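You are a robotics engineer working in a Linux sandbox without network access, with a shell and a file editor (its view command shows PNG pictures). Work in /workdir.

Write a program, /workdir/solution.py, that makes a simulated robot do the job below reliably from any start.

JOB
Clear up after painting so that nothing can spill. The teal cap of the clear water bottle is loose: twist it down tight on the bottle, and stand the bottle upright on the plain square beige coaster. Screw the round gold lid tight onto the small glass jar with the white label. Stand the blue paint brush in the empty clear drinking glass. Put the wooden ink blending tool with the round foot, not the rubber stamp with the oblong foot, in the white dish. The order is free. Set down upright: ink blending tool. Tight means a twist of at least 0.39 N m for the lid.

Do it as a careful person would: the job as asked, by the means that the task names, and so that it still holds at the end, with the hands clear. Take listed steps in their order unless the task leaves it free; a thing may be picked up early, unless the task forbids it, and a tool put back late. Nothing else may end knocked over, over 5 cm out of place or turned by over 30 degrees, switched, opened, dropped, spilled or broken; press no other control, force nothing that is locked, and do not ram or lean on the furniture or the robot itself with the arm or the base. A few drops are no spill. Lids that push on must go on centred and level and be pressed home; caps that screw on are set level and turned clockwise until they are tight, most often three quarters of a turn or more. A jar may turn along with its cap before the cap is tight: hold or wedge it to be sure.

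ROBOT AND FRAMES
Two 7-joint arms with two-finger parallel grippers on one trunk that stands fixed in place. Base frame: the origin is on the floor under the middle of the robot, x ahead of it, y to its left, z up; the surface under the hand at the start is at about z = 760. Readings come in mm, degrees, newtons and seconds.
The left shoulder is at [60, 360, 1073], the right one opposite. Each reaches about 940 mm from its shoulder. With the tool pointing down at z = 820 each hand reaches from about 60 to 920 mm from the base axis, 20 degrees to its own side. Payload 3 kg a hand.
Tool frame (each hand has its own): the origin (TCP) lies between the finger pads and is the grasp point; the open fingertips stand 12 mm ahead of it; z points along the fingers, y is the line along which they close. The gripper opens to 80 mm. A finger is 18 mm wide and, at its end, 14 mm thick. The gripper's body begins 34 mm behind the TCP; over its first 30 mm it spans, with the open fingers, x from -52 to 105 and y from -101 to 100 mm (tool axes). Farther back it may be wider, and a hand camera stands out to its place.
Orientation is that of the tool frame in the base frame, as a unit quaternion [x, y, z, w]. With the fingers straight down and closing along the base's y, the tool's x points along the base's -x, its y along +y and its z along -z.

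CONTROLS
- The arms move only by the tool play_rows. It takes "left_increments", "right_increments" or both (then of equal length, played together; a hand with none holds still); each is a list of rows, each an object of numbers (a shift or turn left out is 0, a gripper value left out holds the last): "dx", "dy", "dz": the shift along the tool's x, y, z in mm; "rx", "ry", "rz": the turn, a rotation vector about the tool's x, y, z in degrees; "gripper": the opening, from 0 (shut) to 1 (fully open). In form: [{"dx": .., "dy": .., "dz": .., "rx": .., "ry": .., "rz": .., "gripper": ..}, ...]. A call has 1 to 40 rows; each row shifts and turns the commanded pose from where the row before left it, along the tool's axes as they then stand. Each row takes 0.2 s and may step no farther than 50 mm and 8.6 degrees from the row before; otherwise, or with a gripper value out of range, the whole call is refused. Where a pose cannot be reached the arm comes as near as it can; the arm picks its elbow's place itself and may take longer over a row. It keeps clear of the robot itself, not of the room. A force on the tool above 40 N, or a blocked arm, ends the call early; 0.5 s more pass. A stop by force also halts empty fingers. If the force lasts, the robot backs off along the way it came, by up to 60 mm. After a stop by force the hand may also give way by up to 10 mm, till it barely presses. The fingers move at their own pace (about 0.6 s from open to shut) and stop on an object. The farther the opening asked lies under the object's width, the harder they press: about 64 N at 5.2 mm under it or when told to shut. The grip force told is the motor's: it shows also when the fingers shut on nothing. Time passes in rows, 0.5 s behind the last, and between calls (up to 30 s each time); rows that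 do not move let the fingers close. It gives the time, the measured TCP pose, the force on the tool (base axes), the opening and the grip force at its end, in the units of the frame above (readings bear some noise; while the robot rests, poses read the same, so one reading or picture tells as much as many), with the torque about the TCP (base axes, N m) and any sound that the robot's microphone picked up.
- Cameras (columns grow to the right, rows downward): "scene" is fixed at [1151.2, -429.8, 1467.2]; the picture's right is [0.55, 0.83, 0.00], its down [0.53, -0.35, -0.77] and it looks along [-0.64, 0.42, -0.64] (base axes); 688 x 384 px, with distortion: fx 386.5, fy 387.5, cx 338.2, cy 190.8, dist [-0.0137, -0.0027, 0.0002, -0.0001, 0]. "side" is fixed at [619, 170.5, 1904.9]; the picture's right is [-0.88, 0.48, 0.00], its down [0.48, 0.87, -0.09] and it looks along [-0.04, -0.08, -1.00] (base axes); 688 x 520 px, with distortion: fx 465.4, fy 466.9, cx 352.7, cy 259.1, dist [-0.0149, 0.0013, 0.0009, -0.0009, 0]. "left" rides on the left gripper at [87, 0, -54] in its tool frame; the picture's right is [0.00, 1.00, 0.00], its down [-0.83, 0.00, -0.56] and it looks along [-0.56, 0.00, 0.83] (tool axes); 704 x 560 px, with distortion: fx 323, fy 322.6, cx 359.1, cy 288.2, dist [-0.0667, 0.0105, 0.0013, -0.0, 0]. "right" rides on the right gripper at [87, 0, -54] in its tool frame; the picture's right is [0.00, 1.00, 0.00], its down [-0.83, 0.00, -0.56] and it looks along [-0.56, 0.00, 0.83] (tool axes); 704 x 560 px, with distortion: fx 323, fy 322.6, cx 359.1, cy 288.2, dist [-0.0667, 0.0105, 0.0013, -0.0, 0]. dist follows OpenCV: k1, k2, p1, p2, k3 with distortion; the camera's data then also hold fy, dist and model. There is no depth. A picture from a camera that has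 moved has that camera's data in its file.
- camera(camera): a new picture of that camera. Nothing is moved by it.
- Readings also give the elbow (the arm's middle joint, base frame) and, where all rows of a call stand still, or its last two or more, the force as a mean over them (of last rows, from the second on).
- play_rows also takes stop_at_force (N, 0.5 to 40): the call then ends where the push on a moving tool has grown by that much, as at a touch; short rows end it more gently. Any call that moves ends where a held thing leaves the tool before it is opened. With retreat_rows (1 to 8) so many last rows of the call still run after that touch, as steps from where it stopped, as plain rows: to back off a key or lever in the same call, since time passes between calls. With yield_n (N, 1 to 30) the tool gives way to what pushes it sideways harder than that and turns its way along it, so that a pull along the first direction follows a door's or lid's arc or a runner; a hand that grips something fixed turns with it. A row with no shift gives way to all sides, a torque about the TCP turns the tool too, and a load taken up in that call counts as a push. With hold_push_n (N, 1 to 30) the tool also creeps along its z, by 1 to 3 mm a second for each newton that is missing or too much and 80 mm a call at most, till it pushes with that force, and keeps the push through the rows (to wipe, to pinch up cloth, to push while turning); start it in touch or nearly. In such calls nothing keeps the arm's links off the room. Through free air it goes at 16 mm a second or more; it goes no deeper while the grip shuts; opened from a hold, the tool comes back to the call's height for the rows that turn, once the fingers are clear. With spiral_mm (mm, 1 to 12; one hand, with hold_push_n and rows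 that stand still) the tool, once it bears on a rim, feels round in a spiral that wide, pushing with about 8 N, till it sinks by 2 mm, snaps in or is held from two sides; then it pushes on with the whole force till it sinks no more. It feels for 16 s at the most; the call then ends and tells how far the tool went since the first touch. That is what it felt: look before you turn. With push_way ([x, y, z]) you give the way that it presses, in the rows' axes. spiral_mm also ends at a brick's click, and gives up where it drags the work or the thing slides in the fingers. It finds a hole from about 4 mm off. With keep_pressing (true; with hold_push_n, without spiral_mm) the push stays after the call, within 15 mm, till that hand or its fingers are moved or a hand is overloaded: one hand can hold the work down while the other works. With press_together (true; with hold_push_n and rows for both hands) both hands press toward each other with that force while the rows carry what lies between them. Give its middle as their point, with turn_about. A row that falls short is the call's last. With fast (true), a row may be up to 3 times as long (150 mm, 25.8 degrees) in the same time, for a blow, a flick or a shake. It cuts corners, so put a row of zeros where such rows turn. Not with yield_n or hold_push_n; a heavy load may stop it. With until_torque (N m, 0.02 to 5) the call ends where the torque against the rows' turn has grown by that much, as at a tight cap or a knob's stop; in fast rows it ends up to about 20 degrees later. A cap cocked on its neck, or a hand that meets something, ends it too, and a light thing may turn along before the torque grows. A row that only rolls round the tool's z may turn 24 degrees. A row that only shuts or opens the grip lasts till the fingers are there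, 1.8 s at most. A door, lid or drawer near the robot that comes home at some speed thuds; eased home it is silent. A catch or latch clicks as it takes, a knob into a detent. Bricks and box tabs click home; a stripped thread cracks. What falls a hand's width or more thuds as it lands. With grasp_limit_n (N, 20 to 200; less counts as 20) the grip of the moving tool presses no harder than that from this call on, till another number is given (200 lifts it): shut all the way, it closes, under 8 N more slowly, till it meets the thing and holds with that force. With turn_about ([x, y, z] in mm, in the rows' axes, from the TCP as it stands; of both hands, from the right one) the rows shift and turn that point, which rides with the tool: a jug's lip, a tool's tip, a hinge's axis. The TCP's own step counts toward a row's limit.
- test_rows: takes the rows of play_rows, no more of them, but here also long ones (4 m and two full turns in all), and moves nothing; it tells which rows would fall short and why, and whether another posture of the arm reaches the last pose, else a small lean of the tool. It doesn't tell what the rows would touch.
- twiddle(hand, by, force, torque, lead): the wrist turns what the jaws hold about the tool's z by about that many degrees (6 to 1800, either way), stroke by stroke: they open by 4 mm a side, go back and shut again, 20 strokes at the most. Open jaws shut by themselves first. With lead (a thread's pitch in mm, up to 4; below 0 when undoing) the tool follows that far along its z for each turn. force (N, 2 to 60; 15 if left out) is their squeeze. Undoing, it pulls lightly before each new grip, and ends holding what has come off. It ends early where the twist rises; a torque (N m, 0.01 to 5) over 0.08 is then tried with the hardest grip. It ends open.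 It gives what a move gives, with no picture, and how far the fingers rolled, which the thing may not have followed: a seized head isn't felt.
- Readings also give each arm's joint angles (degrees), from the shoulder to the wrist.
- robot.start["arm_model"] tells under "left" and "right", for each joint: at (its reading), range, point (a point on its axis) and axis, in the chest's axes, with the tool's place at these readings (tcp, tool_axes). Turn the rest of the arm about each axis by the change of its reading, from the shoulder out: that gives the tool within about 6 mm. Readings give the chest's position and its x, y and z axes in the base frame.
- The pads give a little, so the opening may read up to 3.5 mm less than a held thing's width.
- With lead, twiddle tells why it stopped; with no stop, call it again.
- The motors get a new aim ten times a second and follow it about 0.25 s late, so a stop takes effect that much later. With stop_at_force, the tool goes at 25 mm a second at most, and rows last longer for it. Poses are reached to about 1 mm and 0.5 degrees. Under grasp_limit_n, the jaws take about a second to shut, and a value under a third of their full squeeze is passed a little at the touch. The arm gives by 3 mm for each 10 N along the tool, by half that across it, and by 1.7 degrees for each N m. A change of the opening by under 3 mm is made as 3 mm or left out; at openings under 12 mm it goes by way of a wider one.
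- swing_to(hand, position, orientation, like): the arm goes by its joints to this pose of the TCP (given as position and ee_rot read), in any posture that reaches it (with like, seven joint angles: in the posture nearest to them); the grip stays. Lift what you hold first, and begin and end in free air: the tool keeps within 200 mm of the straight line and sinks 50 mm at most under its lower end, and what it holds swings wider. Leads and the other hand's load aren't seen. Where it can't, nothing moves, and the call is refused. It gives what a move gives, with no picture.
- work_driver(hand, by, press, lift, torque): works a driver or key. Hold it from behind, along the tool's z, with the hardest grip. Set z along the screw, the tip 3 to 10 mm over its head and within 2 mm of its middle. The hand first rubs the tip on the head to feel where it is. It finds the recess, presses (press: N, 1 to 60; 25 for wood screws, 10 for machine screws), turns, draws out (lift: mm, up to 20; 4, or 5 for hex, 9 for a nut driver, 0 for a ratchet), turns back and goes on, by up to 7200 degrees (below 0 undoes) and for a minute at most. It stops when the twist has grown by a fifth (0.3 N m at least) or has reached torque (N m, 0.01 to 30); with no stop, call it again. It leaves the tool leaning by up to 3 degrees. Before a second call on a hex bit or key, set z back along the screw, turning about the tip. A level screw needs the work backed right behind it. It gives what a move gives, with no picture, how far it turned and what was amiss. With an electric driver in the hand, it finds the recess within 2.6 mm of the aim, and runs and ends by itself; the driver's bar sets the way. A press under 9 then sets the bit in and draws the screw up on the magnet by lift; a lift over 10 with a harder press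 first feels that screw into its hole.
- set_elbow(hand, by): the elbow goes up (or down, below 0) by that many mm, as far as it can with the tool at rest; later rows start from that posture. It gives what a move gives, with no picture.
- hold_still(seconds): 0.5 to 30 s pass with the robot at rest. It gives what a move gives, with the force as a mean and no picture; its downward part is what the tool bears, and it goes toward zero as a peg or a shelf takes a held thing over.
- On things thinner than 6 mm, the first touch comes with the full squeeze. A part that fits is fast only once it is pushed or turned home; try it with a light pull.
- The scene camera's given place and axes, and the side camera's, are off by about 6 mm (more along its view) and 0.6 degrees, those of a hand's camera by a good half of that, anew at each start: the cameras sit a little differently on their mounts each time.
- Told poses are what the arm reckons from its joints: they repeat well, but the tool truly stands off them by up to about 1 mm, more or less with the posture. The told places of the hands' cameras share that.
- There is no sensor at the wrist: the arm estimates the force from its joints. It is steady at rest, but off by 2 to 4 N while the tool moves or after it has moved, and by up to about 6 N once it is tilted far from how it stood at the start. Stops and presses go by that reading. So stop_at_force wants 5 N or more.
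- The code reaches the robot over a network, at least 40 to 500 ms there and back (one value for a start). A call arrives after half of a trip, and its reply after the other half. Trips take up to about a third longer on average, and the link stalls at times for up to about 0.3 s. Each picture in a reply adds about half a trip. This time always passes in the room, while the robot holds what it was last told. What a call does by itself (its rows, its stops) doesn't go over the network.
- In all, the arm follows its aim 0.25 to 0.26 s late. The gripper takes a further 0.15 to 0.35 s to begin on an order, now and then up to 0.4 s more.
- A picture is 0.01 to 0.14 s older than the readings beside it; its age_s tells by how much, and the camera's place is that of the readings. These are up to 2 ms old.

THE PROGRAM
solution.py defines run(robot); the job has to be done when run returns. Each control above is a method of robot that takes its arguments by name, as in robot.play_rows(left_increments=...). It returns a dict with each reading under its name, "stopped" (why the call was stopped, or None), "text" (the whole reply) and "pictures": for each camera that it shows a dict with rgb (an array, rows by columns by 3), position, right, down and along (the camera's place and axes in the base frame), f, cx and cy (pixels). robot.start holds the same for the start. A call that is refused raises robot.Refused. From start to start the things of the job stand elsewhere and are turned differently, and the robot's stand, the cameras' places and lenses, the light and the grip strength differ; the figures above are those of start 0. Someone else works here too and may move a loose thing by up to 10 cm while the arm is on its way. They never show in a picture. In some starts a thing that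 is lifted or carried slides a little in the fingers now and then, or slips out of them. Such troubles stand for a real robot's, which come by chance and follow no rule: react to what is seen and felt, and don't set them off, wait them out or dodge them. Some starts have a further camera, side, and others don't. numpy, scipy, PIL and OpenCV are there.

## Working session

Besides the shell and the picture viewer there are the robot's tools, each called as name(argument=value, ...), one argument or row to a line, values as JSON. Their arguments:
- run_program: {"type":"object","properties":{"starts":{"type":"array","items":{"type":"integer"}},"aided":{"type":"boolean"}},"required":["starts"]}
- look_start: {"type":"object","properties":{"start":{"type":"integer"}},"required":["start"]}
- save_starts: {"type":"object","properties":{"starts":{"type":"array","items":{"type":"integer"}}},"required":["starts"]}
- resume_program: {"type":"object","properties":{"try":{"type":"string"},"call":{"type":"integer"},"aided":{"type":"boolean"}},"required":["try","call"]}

Start 0 reads:
time_s: 0.0
left_position: [630.7, 228.0, 1151.2]
left_ee_rot: [0.001, 1.0, 0.0, 0.0]
left_ft_force: [0.0, 0.0, 0.0]
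left_wrist_torque: [0.0, 0.0, 0.0]
left_opening: 79.9
left_grasp_force: 0.1
left_joint angles: [7.3, 4.3, 6.0, 101.2, -0.5, 74.5, 13.3]
left_elbow: [163.9, 338.1, 1382.0]
right_position: [537.9, -265.6, 1149.7]
right_ee_rot: [0.0, 1.0, 0.0, 0.0]
right_ft_force: [0.0, 0.0, 0.0]
right_wrist_torque: [0.0, 0.0, 0.0]
right_opening: 79.9
right_grasp_force: 0.1
right_joint angles: [5.5, -13.2, 5.2, 121.5, 1.2, 71.6, 10.2]
right_elbow: [66.9, -352.0, 1399.0]
chest position: [0.2, 0.0, 1072.9]
chest axes: [[1.0, -0.0002, 0.0], [0.0002, 1.0, 0.0], [0.0, 0.0, 1.0]]
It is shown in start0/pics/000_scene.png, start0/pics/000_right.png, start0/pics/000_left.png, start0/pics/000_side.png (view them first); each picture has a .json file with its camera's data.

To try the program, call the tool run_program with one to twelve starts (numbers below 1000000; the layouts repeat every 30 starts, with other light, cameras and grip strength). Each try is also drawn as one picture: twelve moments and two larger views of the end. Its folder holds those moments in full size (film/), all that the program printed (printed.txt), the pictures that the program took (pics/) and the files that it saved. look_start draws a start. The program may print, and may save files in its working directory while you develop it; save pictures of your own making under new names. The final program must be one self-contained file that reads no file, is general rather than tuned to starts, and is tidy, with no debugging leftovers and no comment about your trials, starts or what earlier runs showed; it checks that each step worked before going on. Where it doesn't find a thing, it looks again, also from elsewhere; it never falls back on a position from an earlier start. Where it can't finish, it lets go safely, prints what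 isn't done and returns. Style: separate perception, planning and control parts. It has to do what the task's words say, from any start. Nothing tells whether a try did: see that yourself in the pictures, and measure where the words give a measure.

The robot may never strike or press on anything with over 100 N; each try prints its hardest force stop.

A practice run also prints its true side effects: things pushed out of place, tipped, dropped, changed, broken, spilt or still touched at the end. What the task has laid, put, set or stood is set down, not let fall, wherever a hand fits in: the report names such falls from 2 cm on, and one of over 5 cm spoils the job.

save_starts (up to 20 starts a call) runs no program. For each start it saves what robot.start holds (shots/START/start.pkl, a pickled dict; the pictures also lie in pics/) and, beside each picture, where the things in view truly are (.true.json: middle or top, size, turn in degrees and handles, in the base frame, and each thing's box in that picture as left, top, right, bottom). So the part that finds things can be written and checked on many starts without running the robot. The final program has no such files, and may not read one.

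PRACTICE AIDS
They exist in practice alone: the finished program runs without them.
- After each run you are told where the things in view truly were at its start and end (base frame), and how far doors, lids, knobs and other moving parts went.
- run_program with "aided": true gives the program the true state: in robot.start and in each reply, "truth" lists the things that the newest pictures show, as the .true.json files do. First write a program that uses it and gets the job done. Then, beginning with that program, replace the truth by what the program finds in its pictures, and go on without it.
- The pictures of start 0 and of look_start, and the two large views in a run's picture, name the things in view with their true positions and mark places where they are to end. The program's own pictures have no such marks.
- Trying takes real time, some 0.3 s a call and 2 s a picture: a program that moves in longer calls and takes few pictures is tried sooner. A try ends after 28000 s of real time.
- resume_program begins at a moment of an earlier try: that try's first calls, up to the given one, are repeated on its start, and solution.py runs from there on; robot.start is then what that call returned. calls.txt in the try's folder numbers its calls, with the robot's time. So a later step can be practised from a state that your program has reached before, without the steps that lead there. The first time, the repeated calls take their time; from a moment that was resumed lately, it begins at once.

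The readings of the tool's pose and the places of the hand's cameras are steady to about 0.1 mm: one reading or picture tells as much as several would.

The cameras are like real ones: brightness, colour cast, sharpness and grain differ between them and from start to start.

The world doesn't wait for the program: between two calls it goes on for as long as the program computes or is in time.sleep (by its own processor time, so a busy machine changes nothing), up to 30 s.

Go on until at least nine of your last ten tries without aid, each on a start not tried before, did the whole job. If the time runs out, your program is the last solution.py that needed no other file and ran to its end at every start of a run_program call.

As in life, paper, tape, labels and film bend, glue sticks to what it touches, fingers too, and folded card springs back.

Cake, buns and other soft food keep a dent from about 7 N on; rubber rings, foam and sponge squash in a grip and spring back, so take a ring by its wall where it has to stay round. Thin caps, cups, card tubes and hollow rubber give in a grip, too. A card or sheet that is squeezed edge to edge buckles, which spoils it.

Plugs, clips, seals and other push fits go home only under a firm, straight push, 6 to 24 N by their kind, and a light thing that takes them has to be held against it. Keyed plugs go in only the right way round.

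```bash
cd /workdir && ls -laR . | head -50 && cat start0/pics/*.json && nproc && free -g && python3 -c "import cv2, scipy, numpy; print(cv2.__version__, scipy.__version__, numpy.__version__)"; pip list 2>/dev/null
```

```text
.:
total 16
drwxr-xr-x  4 agent agent 4096 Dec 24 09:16 .
drwxr-xr-x 22 root  root  4096 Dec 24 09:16 ..
drwxr-xr-x  2 agent agent 4096 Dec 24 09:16 pics
drwxr-xr-x  3 agent agent 4096 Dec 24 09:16 start0

./pics:
total 8
drwxr-xr-x 2 agent agent 4096 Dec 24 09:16 .
drwxr-xr-x 4 agent agent 4096 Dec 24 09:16 ..

./start0:
total 12
drwxr-xr-x 3 agent agent 4096 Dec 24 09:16 .
drwxr-xr-x 4 agent agent 4096 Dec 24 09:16 ..
drwxr-xr-x 2 agent agent 4096 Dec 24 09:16 pics

./start0/pics:
total 1728
drwxr-xr-x 2 agent agent   4096 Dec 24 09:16 .
drwxr-xr-x 3 agent agent   4096 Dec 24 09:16 ..
-rw-r--r-- 1 agent agent    267 Jan  1  1970 000_left.json
-rw-r--r-- 1 agent agent 470500 Jan  1  1970 000_left.png
-rw-r--r-- 1 agent agent    271 Jan  1  1970 000_right.json
-rw-r--r-- 1 agent agent 471524 Jan  1  1970 000_right.png
-rw-r--r-- 1 agent agent    275 Jan  1  1970 000_scene.json
-rw-r--r-- 1 agent agent 341155 Jan  1  1970 000_scene.png
-rw-r--r-- 1 agent agent    273 Jan  1  1970 000_side.json
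-rw-r--r-- 1 agent agent 450923 Jan  1  1970 000_side.png
{"position": [544.5, 227.6, 1204.4], "right": [0.0022, 1.0, 0.001], "down": [0.8278, -0.0024, 0.561], "along": [0.561, -0.0004, -0.8278], "f": 323.0, "cx": 359.1, "cy": 288.2, "fy": 322.6, "dist": [-0.0667, 0.0105, 0.0013, -0.0, 0], "model": "radial", "age_s": 0.046}{"position": [451.4, -266.2, 1203.5], "right": [0.0007, 1.0, 0.0002], "down": [0.8269, -0.0007, 0.5624], "along": [0.5624, -0.0001, -0.8269], "f": 323.0, "cx": 359.1, "cy": 288.2, "fy": 322.6, "dist": [-0.0667, 0.0105, 0.0013, -0.0, 0], "model": "radial", "age_s": 0.017}{"position": [1151.2, -429.8, 1467.2], "right": [0.5512, 0.8344, 0.0], "down": [0.5332, -0.3522, -0.7692], "along": [-0.6418, 0.424, -0.639], "f": 386.5, "cx": 338.2, "cy": 190.8, "fy": 387.5, "dist": [-0.0137, -0.0027, 0.0002, -0.0001, 0], "model": "radial", "age_s": 0.076}{"position": [619.0, 170.5, 1904.9], "right": [-0.8751, 0.484, 0.0], "down": [0.4821, 0.8718, -0.0867], "along": [-0.042, -0.0759, -0.9962], "f": 465.4, "cx": 352.7, "cy": 259.1, "fy": 466.9, "dist": [-0.0149, 0.0013, 0.0009, -0.0009, 0], "model": "radial", "age_s": 0.081}2
               total        used        free      shared  buff/cache   available
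Mem:               3           0           3           0           0           3
Swap:              0           0           0
4.12.0 1.16.1 2.3.5
```

View /workdir/start0/pics/000_scene.png

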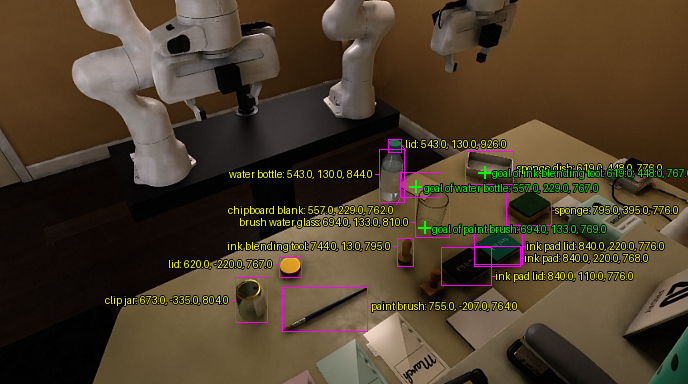

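View /workdir/start0/pics/000_right.png

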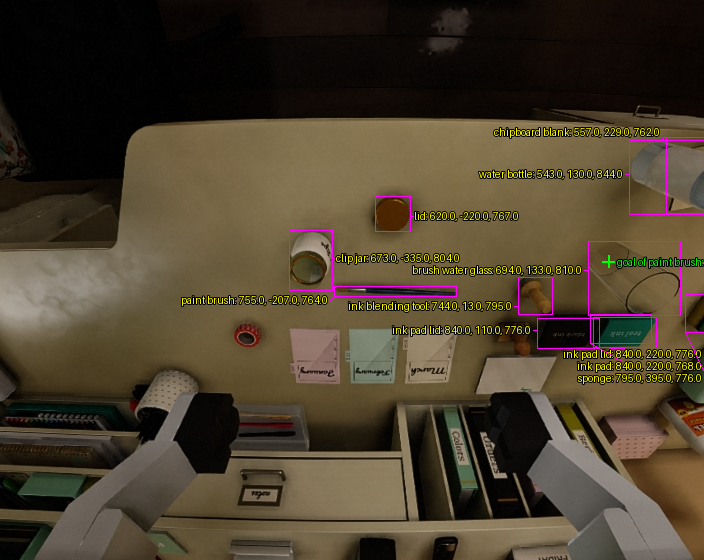

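View /workdir/start0/pics/000_left.png

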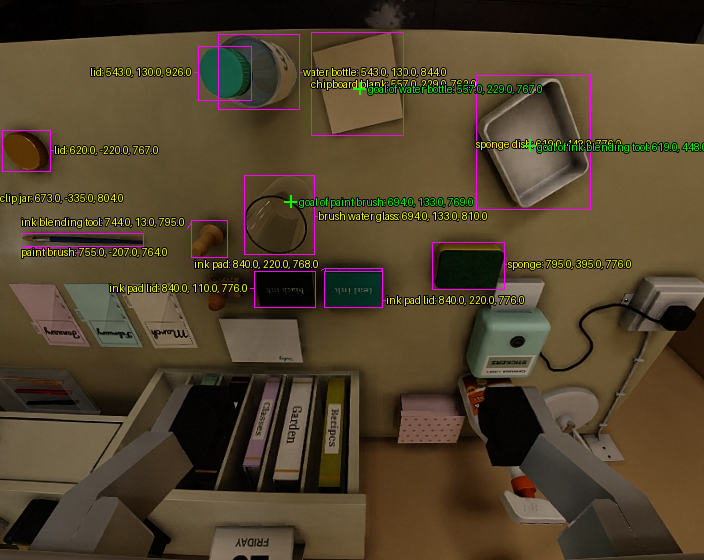

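View /workdir/start0/pics/000_side.png

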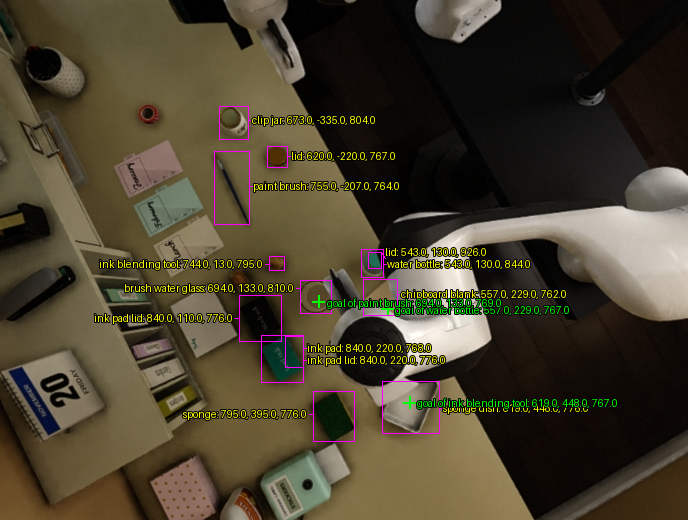

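save_starts(
  starts=[0,1,2,3,4,5,6,7,8,9,10,11,12,13,14,15,16,17,18,19],
)

```text
shots/0: start.pkl, pics/000_scene.true.json, pics/000_right.true.json, pics/000_left.true.json, pics/000_side.true.json
shots/1: start.pkl, pics/000_scene.true.json, pics/000_right.true.json, pics/000_left.true.json, pics/000_side.true.json
shots/2: start.pkl, pics/000_scene.true.json, pics/000_right.true.json, pics/000_left.true.json, pics/000_side.true.json
shots/3: start.pkl, pics/000_scene.true.json, pics/000_right.true.json, pics/000_left.true.json, pics/000_side.true.json
shots/4: start.pkl, pics/000_scene.true.json, pics/000_right.true.json, pics/000_left.true.json, pics/000_side.true.json
shots/5: start.pkl, pics/000_scene.true.json, pics/000_right.true.json, pics/000_left.true.json, pics/000_side.true.json
shots/6: start.pkl, pics/000_scene.true.json, pics/000_right.true.json, pics/000_left.true.json, pics/000_side.true.json
shots/7: start.pkl, pics/000_scene.true.json, pics/000_right.true.json, pics/000_left.true.json, pics/000_side.true.json
shots/8: start.pkl, pics/000_scene.true.json, pics/000_right.true.json, pics/000_left.true.json, pics/000_side.true.json
shots/9: start.pkl, pics/000_scene.true.json, pics/000_right.true.json, pics/000_left.true.json, pics/000_side.true.json
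shots/10: start.pkl, pics/000_scene.true.json, pics/000_right.true.json, pics/000_left.true.json, pics/000_side.true.json
shots/11: start.pkl, pics/000_scene.true.json, pics/000_right.true.json, pics/000_left.true.json, pics/000_side.true.json
shots/12: start.pkl, pics/000_scene.true.json, pics/000_right.true.json, pics/000_left.true.json, pics/000_side.true.json
shots/13: start.pkl, pics/000_scene.true.json, pics/000_right.true.json, pics/000_left.true.json, pics/000_side.true.json
shots/14: start.pkl, pics/000_scene.true.json, pics/000_right.true.json, pics/000_left.true.json, pics/000_side.true.json
shots/15: start.pkl, pics/000_scene.true.json, pics/000_right.true.json, pics/000_left.true.json, pics/000_side.true.json
shots/16: start.pkl, pics/000_scene.true.json, pics/000_right.true.json, pics/000_left.true.json, pics/000_side.true.json
shots/17: start.pkl, pics/000_scene.true.json, pics/000_right.true.json, pics/000_left.true.json, pics/000_side.true.json
shots/18: start.pkl, pics/000_scene.true.json, pics/000_right.true.json, pics/000_left.true.json, pics/000_side.true.json
shots/19: start.pkl, pics/000_scene.true.json, pics/000_right.true.json, pics/000_left.true.json, pics/000_side.true.json
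```

```bash
cd /workdir && ls shots/0 shots/0/pics && python3 -c "
import pickle, json
s=pickle.load(open('shots/0/start.pkl','rb'))
for k,v in s.items():
    if k=='pictures':
        for c,p in v.items(): print(c,{a:(b if a!='rgb' else b.shape) for a,b in p.items()})
    else: print(k,repr(v))
for t in json.load(open('shots/0/pics/000_scene.true.json')): print(t)
"; cat shots/0/pics/000_scene.true.json
```

```text
shots/0:
pics
start.pkl

shots/0/pics:
000_left.json
000_left.png
000_left.true.json
000_right.json
000_right.png
000_right.true.json
000_scene.json
000_scene.png
000_scene.true.json
000_side.json
000_side.png
000_side.true.json
stopped None
text 'time_s: 0.0\nleft_position: [630.7, 228.0, 1151.2]\nleft_ee_rot: [0.001, 1.0, 0.0, 0.0]\nleft_ft_force: [0.0, 0.0, 0.0]\nleft_wrist_torque: [0.0, 0.0, 0.0]\nleft_opening: 79.9\nleft_grasp_force: 0.1\nleft_joint angles: [7.3, 4.3, 6.0, 101.2, -0.5, 74.5, 13.3]\nleft_elbow: [163.9, 338.1, 1382.0]\nright_position: [537.9, -265.6, 1149.7]\nright_ee_rot: [0.0, 1.0, 0.0, 0.0]\nright_ft_force: [0.0, 0.0, 0.0]\nright_wrist_torque: [0.0, 0.0, 0.0]\nright_opening: 79.9\nright_grasp_force: 0.1\nright_joint angles: [5.5, -13.2, 5.2, 121.5, 1.2, 71.6, 10.2]\nright_elbow: [66.9, -352.0, 1399.0]\nchest position: [0.2, 0.0, 1072.9]\nchest axes: [[1.0, -0.0002, 0.0], [0.0002, 1.0, 0.0], [0.0, 0.0, 1.0]]'
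time_s 0.0
left_position [630.7, 228.0, 1151.2]
left_ee_rot [0.001, 1.0, 0.0, 0.0]
left_ft_force [0.0, 0.0, 0.0]
left_wrist_torque [0.0, 0.0, 0.0]
left_opening 79.9
left_grasp_force 0.1
left_joint angles [7.3, 4.3, 6.0, 101.2, -0.5, 74.5, 13.3]
left_elbow [163.9, 338.1, 1382.0]
right_position [537.9, -265.6, 1149.7]
right_ee_rot [0.0, 1.0, 0.0, 0.0]
right_ft_force [0.0, 0.0, 0.0]
right_wrist_torque [0.0, 0.0, 0.0]
right_opening 79.9
right_grasp_force 0.1
right_joint angles [5.5, -13.2, 5.2, 121.5, 1.2, 71.6, 10.2]
right_elbow [66.9, -352.0, 1399.0]
chest position [0.2, 0.0, 1072.9]
chest axes [[1.0, -0.0002, 0.0], [0.0002, 1.0, 0.0], [0.0, 0.0, 1.0]]
scene {'position': array([1151.2, -429.8, 1467.2]), 'right': array([0.5512, 0.8344, 0.    ]), 'down': array([ 0.5332, -0.3522, -0.7692]), 'along': array([-0.6418,  0.424 , -0.639 ]), 'f': 386.5, 'cx': 338.2, 'cy': 190.8, 'fy': 387.5, 'dist': array([-0.0137, -0.0027,  0.0002, -0.0001,  0.    ]), 'model': 'radial', 'age_s': 0.076, 'rgb': (384, 688, 3)}
right {'position': array([ 451.4, -266.2, 1203.5]), 'right': array([7.e-04, 1.e+00, 2.e-04]), 'down': array([ 8.269e-01, -7.000e-04,  5.624e-01]), 'along': array([ 5.624e-01, -1.000e-04, -8.269e-01]), 'f': 323.0, 'cx': 359.1, 'cy': 288.2, 'fy': 322.6, 'dist': array([-0.0667,  0.0105,  0.0013, -0.    ,  0.    ]), 'model': 'radial', 'age_s': 0.017, 'rgb': (560, 704, 3)}
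left {'position': array([ 544.5,  227.6, 1204.4]), 'right': array([0.0022, 1.    , 0.001 ]), 'down': array([ 0.8278, -0.0024,  0.561 ]), 'along': array([ 5.610e-01, -4.000e-04, -8.278e-01]), 'f': 323.0, 'cx': 359.1, 'cy': 288.2, 'fy': 322.6, 'dist': array([-0.0667,  0.0105,  0.0013, -0.    ,  0.    ]), 'model': 'radial', 'age_s': 0.046, 'rgb': (560, 704, 3)}
side {'position': array([ 619. ,  170.5, 1904.9]), 'right': array([-0.8751,  0.484 ,  0.    ]), 'down': array([ 0.4821,  0.8718, -0.0867]), 'along': array([-0.042 , -0.0759, -0.9962]), 'f': 465.4, 'cx': 352.7, 'cy': 259.1, 'fy': 466.9, 'dist': array([-0.0149,  0.0013,  0.0009, -0.0009,  0.    ]), 'model': 'radial', 'age_s': 0.081, 'rgb': (520, 688, 3)}
arm_model {'left': {'at': [7.27, 4.33, 5.95, 101.25, -0.47, 74.48, 13.28], 'range': [[-164.0, 164.0], [-99.0, 99.0], [-164.0, 164.0], [6.0, 174.0], [-164.0, 164.0], [-33.0, 179.0], [-209.0, 119.0]], 'point': [[60.0, 360.0, 0.0], [60.0, 360.0, 0.0], [83.7, 357.0, 315.1], [163.8, 338.1, 308.9], [545.4, 248.4, 285.4], [545.4, 248.4, 285.4], [631.0, 228.1, 178.3]], 'axis': [[0.0, 0.0, -1.0], [0.1265, 0.992, 0.0], [-0.0749, 0.0096, -0.9971], [0.2284, 0.9735, -0.0078], [-0.9374, 0.2221, 0.2682], [0.2306, 0.9731, 0.0001], [0.0005, -0.0002, 1.0]], 'slides': [False, False, False, False, False, False, False], 'tcp': [630.9, 228.1, 78.3], 'tool_axes': [[-1.0, 0.001, 0.0005], [0.001, 1.0, 0.0002], [-0.0005, 0.0002, -1.0]]}, 'right': {'at': [5.52, -13.17, 5.21, 121.51, 1.23, 71.58, 10.17], 'range': [[-164.0, 164.0], [-99.0, 99.0], [-164.0, 164.0], [6.0, 174.0], [-164.0, 164.0], [-33.0, 179.0], [-209.0, 119.0]], 'point': [[60.0, -360.0, 0.0], [60.0, -360.0, 0.0], [-11.7, -366.9, 307.7], [67.2, -351.8, 326.4], [451.2, -280.9, 283.6], [451.2, -280.9, 283.6], [537.9, -265.3, 176.6]], 'axis':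 [[0.0, 0.0, 1.0], [-0.0962, 0.9954, 0.0], [-0.2268, -0.0219, 0.9737], [-0.1837, 0.9828, -0.0207], [0.934, 0.168, -0.3154], [-0.1771, 0.9842, -0.0003], [0.0008, -0.0002, -1.0]], 'slides': [False, False, False, False, False, False, False], 'tcp': [537.9, -265.3, 76.6], 'tool_axes': [[-1.0, -0.0006, -0.0008], [-0.0006, 1.0, -0.0002], [0.0008, -0.0002, -1.0]]}}
time_s
things
{"time_s": 0.0, "things": [{"name": "water bottle", "centre": [543.0, 130.0, 844.0], "size": [56.0, 56.0, 168.0], "yaw": -130.0, "tilt": 0, "foot_top_z": [760.0, 928.0], "box": [379, 149, 404, 202]}, {"name": "chipboard blank", "centre": [557.0, 229.0, 762.0], "size": [90.0, 90.0, 4.0], "yaw": -167.0, "tilt": 0, "foot_top_z": [760.0, 764.0], "box": [400, 172, 441, 197]}, {"name": "clip jar", "centre": [673.0, -335.0, 804.0], "size": [56.0, 56.0, 88.0], "yaw": -154.0, "tilt": 0, "foot_top_z": [760.0, 848.0], "box": [235, 277, 267, 322]}, {"name": "paint brush", "centre": [755.0, -207.0, 764.0], "size": [200.0, 9.0, 9.0], "yaw": 87.0, "tilt": 0, "foot_top_z": [760.0, 769.0], "box": [282, 287, 367, 331]}, {"name": "water jar", "top": [694.0, 133.0, 769.0], "size": [43.0, 43.0], "yaw": 64.0}, {"name": "ink blending tool", "centre": [744.0, 13.0, 795.0], "size": [34.0, 34.0, 70.0], "yaw": -13.0, "tilt": 0, "foot_top_z": [760.0, 830.0], "box": [397, 238, 413, 266]}, {"name": "sponge dish", "centre": [619.0, 448.0, 776.0], "size": [130.0, 95.0, 32.0], "yaw": -143.0, "tilt": 0, "foot_top_z": [760.0, 792.0], "box": [465, 151, 513, 184]}, {"name": "lid", "centre": [543.0, 130.0, 926.0], "size": [32.0, 32.0, 16.0], "yaw": -130.0, "tilt": 0, "foot_top_z": [918.0, 934.0], "box": [388, 139, 401, 152]}, {"name": "brush water glass", "centre": [694.0, 133.0, 810.0], "size": [72.0, 70.0, 100.0], "yaw": 64.0, "tilt": 0,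 "foot_top_z": [760.0, 860.0], "box": [415, 188, 449, 237]}, {"name": "lid", "centre": [620.0, -220.0, 767.0], "size": [47.0, 47.0, 15.0], "yaw": -90.0, "tilt": 0, "foot_top_z": [760.0, 775.0], "box": [279, 257, 301, 277]}, {"name": "ink pad lid", "centre": [840.0, 220.0, 776.0], "size": [90.0, 64.0, 10.0], "yaw": -90.0, "tilt": 0, "foot_top_z": [771.0, 780.0], "box": [474, 229, 522, 264]}, {"name": "ink pad", "centre": [840.0, 220.0, 768.0], "size": [90.0, 64.0, 16.0], "yaw": -90.0, "tilt": 0, "foot_top_z": [760.0, 776.0], "box": [474, 246, 520, 266]}, {"name": "sponge", "centre": [795.0, 395.0, 776.0], "corners": [[825.0, 350.0, 763.0], [825.0, 440.0, 763.0], [765.0, 440.0, 763.0], [765.0, 350.0, 789.0]], "top_z": 792.0, "box": [506, 191, 551, 225]}, {"name": "ink pad lid", "centre": [840.0, 110.0, 776.0], "size": [90.0, 64.0, 10.0], "yaw": -90.0, "tilt": 0, "foot_top_z": [771.0, 780.0], "box": [441, 247, 491, 285]}]}
```

save_starts(
  starts=[20,21,22,23,24,25,26,27,28,29,30,31,32,33,34,35,36,37,38,39],
)

```text
shots/20: start.pkl, pics/000_scene.true.json, pics/000_right.true.json, pics/000_left.true.json, pics/000_side.true.json
shots/21: start.pkl, pics/000_scene.true.json, pics/000_right.true.json, pics/000_left.true.json, pics/000_side.true.json
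shots/22: start.pkl, pics/000_scene.true.json, pics/000_right.true.json, pics/000_left.true.json, pics/000_side.true.json
shots/23: start.pkl, pics/000_scene.true.json, pics/000_right.true.json, pics/000_left.true.json, pics/000_side.true.json
shots/24: start.pkl, pics/000_scene.true.json, pics/000_right.true.json, pics/000_left.true.json, pics/000_side.true.json
shots/25: start.pkl, pics/000_scene.true.json, pics/000_right.true.json, pics/000_left.true.json, pics/000_side.true.json
shots/26: start.pkl, pics/000_scene.true.json, pics/000_right.true.json, pics/000_left.true.json, pics/000_side.true.json
shots/27: start.pkl, pics/000_scene.true.json, pics/000_right.true.json, pics/000_left.true.json, pics/000_side.true.json
shots/28: start.pkl, pics/000_scene.true.json, pics/000_right.true.json, pics/000_left.true.json, pics/000_side.true.json
shots/29: start.pkl, pics/000_scene.true.json, pics/000_right.true.json, pics/000_left.true.json, pics/000_side.true.json
shots/30: start.pkl, pics/000_scene.true.json, pics/000_right.true.json, pics/000_left.true.json, pics/000_side.true.json
shots/31: start.pkl, pics/000_scene.true.json, pics/000_right.true.json, pics/000_left.true.json, pics/000_side.true.json
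shots/32: start.pkl, pics/000_scene.true.json, pics/000_right.true.json, pics/000_left.true.json, pics/000_side.true.json
shots/33: start.pkl, pics/000_scene.true.json, pics/000_right.true.json, pics/000_left.true.json, pics/000_side.true.json
shots/34: start.pkl, pics/000_scene.true.json, pics/000_right.true.json, pics/000_left.true.json, pics/000_side.true.json
shots/35: start.pkl, pics/000_scene.true.json, pics/000_right.true.json, pics/000_left.true.json, pics/000_side.true.json
shots/36: start.pkl, pics/000_scene.true.json, pics/000_right.true.json, pics/000_left.true.json, pics/000_side.true.json
shots/37: start.pkl, pics/000_scene.true.json, pics/000_right.true.json, pics/000_left.true.json, pics/000_side.true.json
shots/38: start.pkl, pics/000_scene.true.json, pics/000_right.true.json, pics/000_left.true.json, pics/000_side.true.json
shots/39: start.pkl, pics/000_scene.true.json, pics/000_right.true.json, pics/000_left.true.json, pics/000_side.true.json
```

```bash
cd /workdir && mkdir -p dev && cat > dev/tr.py <<'E'
import pickle, json, glob, numpy as np
def truth(s):
    out=[]
    for f in sorted(glob.glob(f'/workdir/shots/{s}/pics/*.true.json')):
        for t in json.load(open(f))['things']:
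            t={k:v for k,v in t.items() if k!='box'}
            if t not in out: out.append(t)
    return out
def start(s): return pickle.load(open(f'/workdir/shots/{s}/start.pkl','rb'))
E
python3 -c "
import sys; sys.path.insert(0,'dev')
from tr import *
import collections
D=collections.defaultdict(list)
for s in range(40):
    st=start(s)
    print(s,list(st['pictures']),st['left_position'],st['right_position'],st['chest position'],st['pictures']['scene']['position'],st['pictures']['left']['f'],st['pictures']['left']['rgb'].shape)
    for t in truth(s):
        n=t['name']
        if n=='lid': n+=str(t['centre'][2]>800)
        D[n].append((s,t.get('centre',t.get('top')),t.get('size'),t.get('yaw')))
for n in D:
    print(n,len(D[n]))
    if n in('water bottle','chipboard blank','clip jar','paint brush','ink blending tool','sponge dish','lidFalse','brush water glass'):
        print('  '+'; '.join('%d:%d,%d,%d/%d'%(s,*c,y) for s,c,z,y in D[n] if s<31)); print(set(tuple(z) for s,c,z,y in D[n]))
"
```

```text
0 ['scene', 'right', 'left', 'side'] [630.7, 228.0, 1151.2] [537.9, -265.6, 1149.7] [0.2, 0.0, 1072.9] [1151.2 -429.8 1467.2] 323.0 (560, 704, 3)
1 ['scene', 'right', 'left', 'side'] [562.0, 155.9, 1111.0] [474.0, -217.3, 1072.9] [-0.0, 0.1, 1073.0] [ 958.4 -685.4 1411.8] 323.0 (560, 704, 3)
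2 ['scene', 'right', 'left', 'side'] [646.7, 172.5, 1123.7] [578.0, -298.7, 1090.7] [-0.0, 0.1, 1072.9] [1041.6   -2.8 1766. ] 323.0 (560, 704, 3)
3 ['scene', 'right', 'left', 'side'] [562.7, 184.1, 1114.2] [425.2, -287.7, 1083.8] [0.2, -0.0, 1073.0] [ 575.2 -463.5 1659.6] 323.0 (560, 704, 3)
4 ['scene', 'right', 'left', 'side'] [583.5, 310.4, 1111.4] [519.8, -228.1, 1113.9] [-0.2, 0.1, 1073.0] [1015.   520.3 1657.4] 323.0 (560, 704, 3)
5 ['scene', 'right', 'left', 'side'] [480.5, 211.2, 1073.2] [570.6, -229.8, 1122.3] [-0.0, 0.1, 1072.9] [ 884.3  695.9 1580.6] 323.0 (560, 704, 3)
6 ['scene', 'right', 'left', 'side'] [522.3, 177.3, 1066.2] [558.3, -238.2, 1158.5] [0.1, 0.1, 1073.1] [ 333.8 -743.6 1454.3] 323.0 (560, 704, 3)
7 ['scene', 'right', 'left', 'side'] [559.7, 389.0, 1090.8] [559.3, -193.0, 1143.6] [0.1, 0.0, 1072.9] [ 966.5  602.8 1640.1] 323.0 (560, 704, 3)
8 ['scene', 'right', 'left', 'side'] [628.7, 166.6, 1120.5] [555.8, -200.1, 1082.5] [0.1, -0.0, 1073.1] [ 882.3 -681.3 1569.2] 323.0 (560, 704, 3)
9 ['scene', 'right', 'left', 'side'] [517.2, 162.5, 1142.0] [470.2, -261.1, 1114.3] [-0.1, -0.1, 1073.0] [ 729.7 -783.2 1504. ] 323.0 (560, 704, 3)
10 ['scene', 'right', 'left', 'side'] [545.2, 311.6, 1145.7] [493.8, -180.0, 1140.5] [-0.2, -0.1, 1072.8] [ 920.2  876.8 1470.2] 323.0 (560, 704, 3)
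11 ['scene', 'right', 'left', 'side'] [579.9, 335.6, 1102.0] [641.3, -149.6, 1067.3] [-0.0, 0.0, 1073.1] [ 995.   508.  1667.9] 323.0 (560, 704, 3)
12 ['scene', 'right', 'left', 'side'] [516.5, 121.1, 1071.4] [476.2, -227.7, 1121.1] [-0.1, -0.0, 1073.1] [1035.5  844.5 1748. ] 323.0 (560, 704, 3)
13 ['scene', 'right', 'left', 'side'] [586.3, 147.6, 1103.3] [510.8, -233.2, 1148.2] [0.2, 0.0, 1072.8] [  219.  -1114.1  1661.7] 323.0 (560, 704, 3)
14 ['scene', 'right', 'left', 'side'] [623.3, 272.6, 1061.0] [488.7, -230.2, 1098.8] [-0.1, 0.1, 1073.1] [1002.2  613.2 1573.3] 323.0 (560, 704, 3)
15 ['scene', 'right', 'left', 'side'] [633.1, 282.8, 1119.0] [488.4, -177.7, 1060.0] [-0.1, -0.0, 1072.9] [1067.2  772.8 1473.7] 323.0 (560, 704, 3)
16 ['scene', 'right', 'left', 'side'] [661.7, 140.0, 1162.1] [555.5, -272.8, 1089.2] [0.0, 0.1, 1073.0] [ 258.8 -690.3 1566.8] 323.0 (560, 704, 3)
17 ['scene', 'right', 'left', 'side'] [606.8, 259.2, 1098.1] [505.6, -197.1, 1156.2] [0.1, -0.1, 1073.1] [1039.2 -274.3 1668.8] 323.0 (560, 704, 3)
18 ['scene', 'right', 'left', 'side'] [569.8, 319.4, 1079.5] [526.9, -122.2, 1157.0] [-0.1, -0.2, 1072.9] [ 956.8 -894.7 1654.5] 323.0 (560, 704, 3)
19 ['scene', 'right', 'left', 'side'] [642.9, 151.5, 1093.4] [495.6, -276.2, 1145.2] [-0.2, 0.0, 1073.0] [1029.8 -789.3 1920. ] 323.0 (560, 704, 3)
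20 ['scene', 'right', 'left', 'side'] [592.8, 237.3, 1069.2] [448.8, -274.0, 1154.5] [-0.1, -0.0, 1073.1] [ 930.7 -407.2 1727.2] 323.0 (560, 704, 3)
21 ['scene', 'right', 'left', 'side'] [529.0, 257.2, 1155.2] [499.2, -201.7, 1156.8] [0.0, -0.0, 1072.9] [ 124.8 -682.1 1422.7] 323.0 (560, 704, 3)
22 ['scene', 'right', 'left', 'side'] [542.5, 199.7, 1064.7] [486.6, -263.3, 1154.5] [-0.1, 0.1, 1073.0] [ 832.8 -468.5 1504.6] 323.0 (560, 704, 3)
23 ['scene', 'right', 'left', 'side'] [478.0, 235.4, 1114.4] [650.7, -223.2, 1086.0] [-0.0, 0.0, 1072.9] [ 797.6  478.3 1710.6] 323.0 (560, 704, 3)
24 ['scene', 'right', 'left', 'side'] [628.8, 187.6, 1062.7] [505.0, -321.3, 1140.2] [-0.1, -0.0, 1073.1] [1084.7 -555.7 1570.5] 323.0 (560, 704, 3)
25 ['scene', 'right', 'left', 'side'] [612.2, 267.2, 1164.9] [500.9, -260.7, 1161.7] [-0.1, -0.1, 1072.9] [ 317.9 -857.8 1497.2] 323.0 (560, 704, 3)
26 ['scene', 'right', 'left', 'side'] [574.1, 165.5, 1143.1] [457.7, -236.4, 1121.6] [0.0, 0.0, 1073.1] [  674.3 -1093.   1590.7] 323.0 (560, 704, 3)
27 ['scene', 'right', 'left', 'side'] [548.2, 181.5, 1107.9] [482.6, -338.4, 1115.0] [0.0, 0.0, 1072.9] [ 999.2  358.2 1651.1] 323.0 (560, 704, 3)
28 ['scene', 'right', 'left', 'side'] [552.2, 231.3, 1119.8] [486.2, -272.3, 1075.8] [0.3, -0.1, 1072.9] [1011.4  696.2 1511.6] 323.0 (560, 704, 3)
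29 ['scene', 'right', 'left', 'side'] [569.9, 226.2, 1148.8] [589.2, -318.8, 1063.5] [-0.2, -0.0, 1073.0] [1070.9 -122.6 1583.5] 323.0 (560, 704, 3)
30 ['scene', 'right', 'left', 'side'] [490.0, 254.7, 1156.9] [490.5, -260.9, 1113.2] [0.2, -0.1, 1072.9] [ 784.9 -463.5 1700.7] 323.0 (560, 704, 3)
31 ['scene', 'right', 'left', 'side'] [512.3, 120.4, 1090.7] [483.8, -331.4, 1071.4] [0.1, -0.1, 1072.9] [1008.7 -222.1 1687.5] 323.0 (560, 704, 3)
32 ['scene', 'right', 'left', 'side'] [646.1, 263.4, 1138.1] [487.8, -307.1, 1068.1] [-0.1, 0.0, 1072.9] [  -1.8 -703.5 1444.3] 323.0 (560, 704, 3)
33 ['scene', 'right', 'left', 'side'] [512.2, 175.8, 1156.6] [528.7, -324.2, 1083.9] [-0.1, -0.2, 1073.0] [ 940.5 -586.5 1910.3] 323.0 (560, 704, 3)
34 ['scene', 'right', 'left', 'side'] [516.2, 188.8, 1146.7] [537.7, -165.6, 1117.4] [-0.1, -0.1, 1072.8] [ 820.7  560.7 1742.7] 323.0 (560, 704, 3)
35 ['scene', 'right', 'left', 'side'] [618.0, 159.4, 1122.2] [535.9, -244.8, 1152.5] [-0.1, 0.0, 1073.0] [1049.   230.1 1754.2] 323.0 (560, 704, 3)
36 ['scene', 'right', 'left', 'side'] [503.4, 216.5, 1143.3] [537.6, -263.1, 1150.0] [0.0, 0.0, 1072.9] [ 998.8  510.4 1736.6] 323.0 (560, 704, 3)
37 ['scene', 'right', 'left', 'side'] [525.4, 285.4, 1149.5] [634.0, -150.7, 1072.9] [0.0, -0.1, 1073.0] [ 592.6  913.  1495.6] 323.0 (560, 704, 3)
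38 ['scene', 'right', 'left', 'side'] [533.5, 153.7, 1163.4] [548.6, -223.8, 1162.1] [-0.2, 0.2, 1073.0] [ 900.9  603.8 1463.2] 323.0 (560, 704, 3)
39 ['scene', 'right', 'left', 'side'] [569.2, 142.3, 1113.1] [561.3, -302.2, 1127.4] [0.1, -0.1, 1073.0] [1002.8  559.4 1423.1] 323.0 (560, 704, 3)
water bottle 40
  0:543,130,844/-130; 1:481,31,844/-88; 2:676,-165,844/106; 3:641,-21,844/-68; 4:654,-42,844/-141; 5:684,-122,844/49; 6:654,-9,844/10; 7:530,82,844/-173; 8:676,-107,844/22; 9:710,-126,844/-51; 10:611,36,844/-141; 11:616,163,844/40; 12:783,-87,844/-179; 13:714,-182,844/7; 14:625,56,844/9; 15:617,62,844/46; 16:636,8,844/-146; 17:666,12,844/-124; 18:584,66,844/23; 19:730,7,844/-59; 20:662,6,844/-16; 21:719,61,844/171; 22:519,54,844/87; 23:573,40,844/-97; 24:646,-54,844/21; 25:688,-167,844/-151; 26:654,7,844/-142; 27:494,-110,844/52; 28:576,-98,844/-67; 29:528,-45,844/68; 30:543,130,844/-130
{(56.0, 56.0, 168.0)}
chipboard blank 40
  0:557,229,762/-167; 1:522,123,762/-84; 2:494,129,762/119; 3:451,62,762/26; 4:502,154,762/122; 5:564,305,762/-163; 6:629,172,762/-176; 7:483,318,762/-57; 8:537,150,762/177; 9:501,-9,762/177; 10:498,118,762/94; 11:558,272,762/-163; 12:613,47,762/-167; 13:623,-62,762/-52; 14:521,78,762/103; 15:435,212,762/1; 16:632,133,762/84; 17:604,125,762/10; 18:636,238,762/-167; 19:578,31,762/26; 20:589,190,762/-8; 21:593,65,762/106; 22:525,152,762/93; 23:598,138,762/5; 24:550,95,762/-73; 25:485,52,762/-179; 26:467,10,762/-133; 27:638,-32,762/133; 28:587,94,762/173; 29:504,48,762/13; 30:557,229,762/-167
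{(90.0, 90.0, 4.0)}
clip jar 40
  0:673,-335,804/-154; 1:483,-287,804/141; 2:547,-2,804/-123; 3:612,-242,804/-101; 4:667,93,804/146; 5:642,-23,804/-151; 6:611,-266,804/67; 7:583,-26,804/-151; 8:575,13,804/29; 9:734,-275,804/-6; 10:477,-56,804/7; 11:556,-64,804/-79; 12:643,-295,804/8; 13:510,-36,804/-157; 14:692,-159,804/115; 15:643,-223,804/-176; 16:627,-408,804/119; 17:666,-354,804/48; 18:491,-264,804/118; 19:538,-264,804/-118; 20:575,-352,804/16; 21:633,-48,804/155; 22:596,-148,804/5; 23:435,-134,804/-150; 24:750,-224,804/111; 25:571,-60,804/66; 26:612,-141,804/17; 27:592,-297,804/-47; 28:677,-64,804/109; 29:503,-142,804/-142; 30:673,-335,804/-154
{(56.0, 56.0, 88.0)}
paint brush 40
  0:755,-207,764/87; 1:650,-334,764/-87; 2:651,-356,764/-47; 3:728,-113,764/176; 4:681,-399,764/-106; 5:648,-360,764/-31; 6:692,-259,764/78; 7:555,-300,764/-55; 8:621,-404,764/-96; 9:581,-419,764/25; 10:664,-266,764/-30; 11:699,-89,764/118; 12:772,-326,764/90; 13:699,-384,764/-33; 14:696,-327,764/-61; 15:784,-12,764/5; 16:691,-175,764/106; 17:603,-115,764/5; 18:662,-89,764/13; 19:748,-319,764/108; 20:711,-302,764/-117; 21:611,-329,764/46; 22:701,-69,764/-100; 23:583,-236,764/-102; 24:726,-420,764/-178; 25:643,-398,764/60; 26:616,-340,764/171; 27:753,-62,764/88; 28:773,-312,764/-68; 29:723,-70,764/104; 30:755,-207,764/87
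{(200.0, 9.0, 9.0)}
water jar 39
ink blending tool 40
  0:744,13,795/-13; 1:599,-123,795/47; 2:513,-213,795/2; 3:565,-153,795/-84; 4:571,-63,795/145; 5:592,-253,795/70; 6:506,-89,795/-17; 7:423,13,795/-12; 8:437,-175,795/170; 9:522,81,795/113; 10:710,-28,795/-46; 11:701,127,795/37; 12:784,7,795/30; 13:738,-42,795/-63; 14:500,-270,795/100; 15:519,103,795/180; 16:584,-132,795/-128; 17:557,-12,795/-180; 18:589,-3,795/-8; 19:574,-54,795/5; 20:713,-141,795/-82; 21:665,-170,795/-9; 22:469,-215,795/-177; 23:447,91,795/79; 24:540,-340,795/20; 25:649,31,795/-113; 26:427,-169,795/48; 27:670,-213,795/9; 28:534,-20,795/-132; 29:645,-54,795/-90; 30:744,13,795/-13
{(34.0, 34.0, 70.0)}
sponge dish 40
  0:619,448,776/-143; 1:514,264,776/-94; 2:552,339,776/65; 3:543,246,776/-39; 4:516,395,776/58; 5:438,396,776/-85; 6:543,502,776/115; 7:506,489,776/-40; 8:489,294,776/173; 9:605,248,776/118; 10:597,522,776/178; 11:542,440,776/-55; 12:638,255,776/-116; 13:546,369,776/54; 14:505,385,776/157; 15:492,564,776/-99; 16:529,470,776/-49; 17:527,392,776/-108; 18:549,564,776/122; 19:661,473,776/-170; 20:617,352,776/-106; 21:603,412,776/-49; 22:515,338,776/109; 23:485,382,776/-60; 24:624,226,776/170; 25:464,283,776/103; 26:472,333,776/-12; 27:572,413,776/-19; 28:668,375,776/20; 29:548,195,776/169; 30:619,448,776/-143
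{(130.0, 95.0, 32.0)}
lidTrue 40
brush water glass 40
  0:694,133,810/64; 1:639,127,810/122; 2:602,123,810/-74; 3:597,91,810/36; 4:669,234,810/-144; 5:607,85,810/80; 6:685,288,810/-94; 7:653,225,810/-102; 8:647,288,810/-171; 9:632,78,810/38; 10:576,276,810/-151; 11:695,279,810/-64; 12:728,115,810/-62; 13:601,42,810/-2; 14:675,278,810/139; 15:621,230,810/-77; 16:508,204,810/98; 17:493,238,810/166; 18:585,387,810/-41; 19:709,-118,810/-80; 20:744,190,810/-46; 21:662,184,810/24; 22:675,202,810/141; 23:626,266,810/104; 24:753,167,810/174; 25:639,253,810/-148; 26:452,192,810/-49; 27:540,202,810/112; 28:731,78,810/157; 29:690,263,810/22; 30:694,133,810/64
{(72.0, 70.0, 100.0)}
lidFalse 40
  0:620,-220,767/-90; 1:570,-220,767/-90; 2:570,-220,767/-90; 3:520,-270,767/-90; 4:570,-220,767/-90; 5:520,-220,767/-90; 6:570,-170,767/-90; 7:520,-170,767/-90; 8:520,-220,767/-90; 9:570,-270,767/-90; 10:570,-170,767/-90; 11:570,-170,767/-90; 12:620,-220,767/-90; 13:570,-270,767/-90; 14:570,-220,767/-90; 15:520,-170,767/-90; 16:570,-270,767/-90; 17:570,-220,767/-90; 18:570,-170,767/-90; 19:620,-270,767/-90; 20:620,-270,767/-90; 21:570,-170,767/-90; 22:570,-220,767/-90; 23:520,-170,767/-90; 24:620,-270,767/-90; 25:520,-220,767/-90; 26:520,-270,767/-90; 27:570,-220,767/-90; 28:620,-220,767/-90; 29:570,-220,767/-90; 30:620,-220,767/-90
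{(47.0, 47.0, 15.0)}
ink pad lid 62
ink pad 55
sponge 25
rubber stamp 19
label print button 6
chipboard divider 14
washi tape roll 3
tape dispenser 2
stapler arm 2
```

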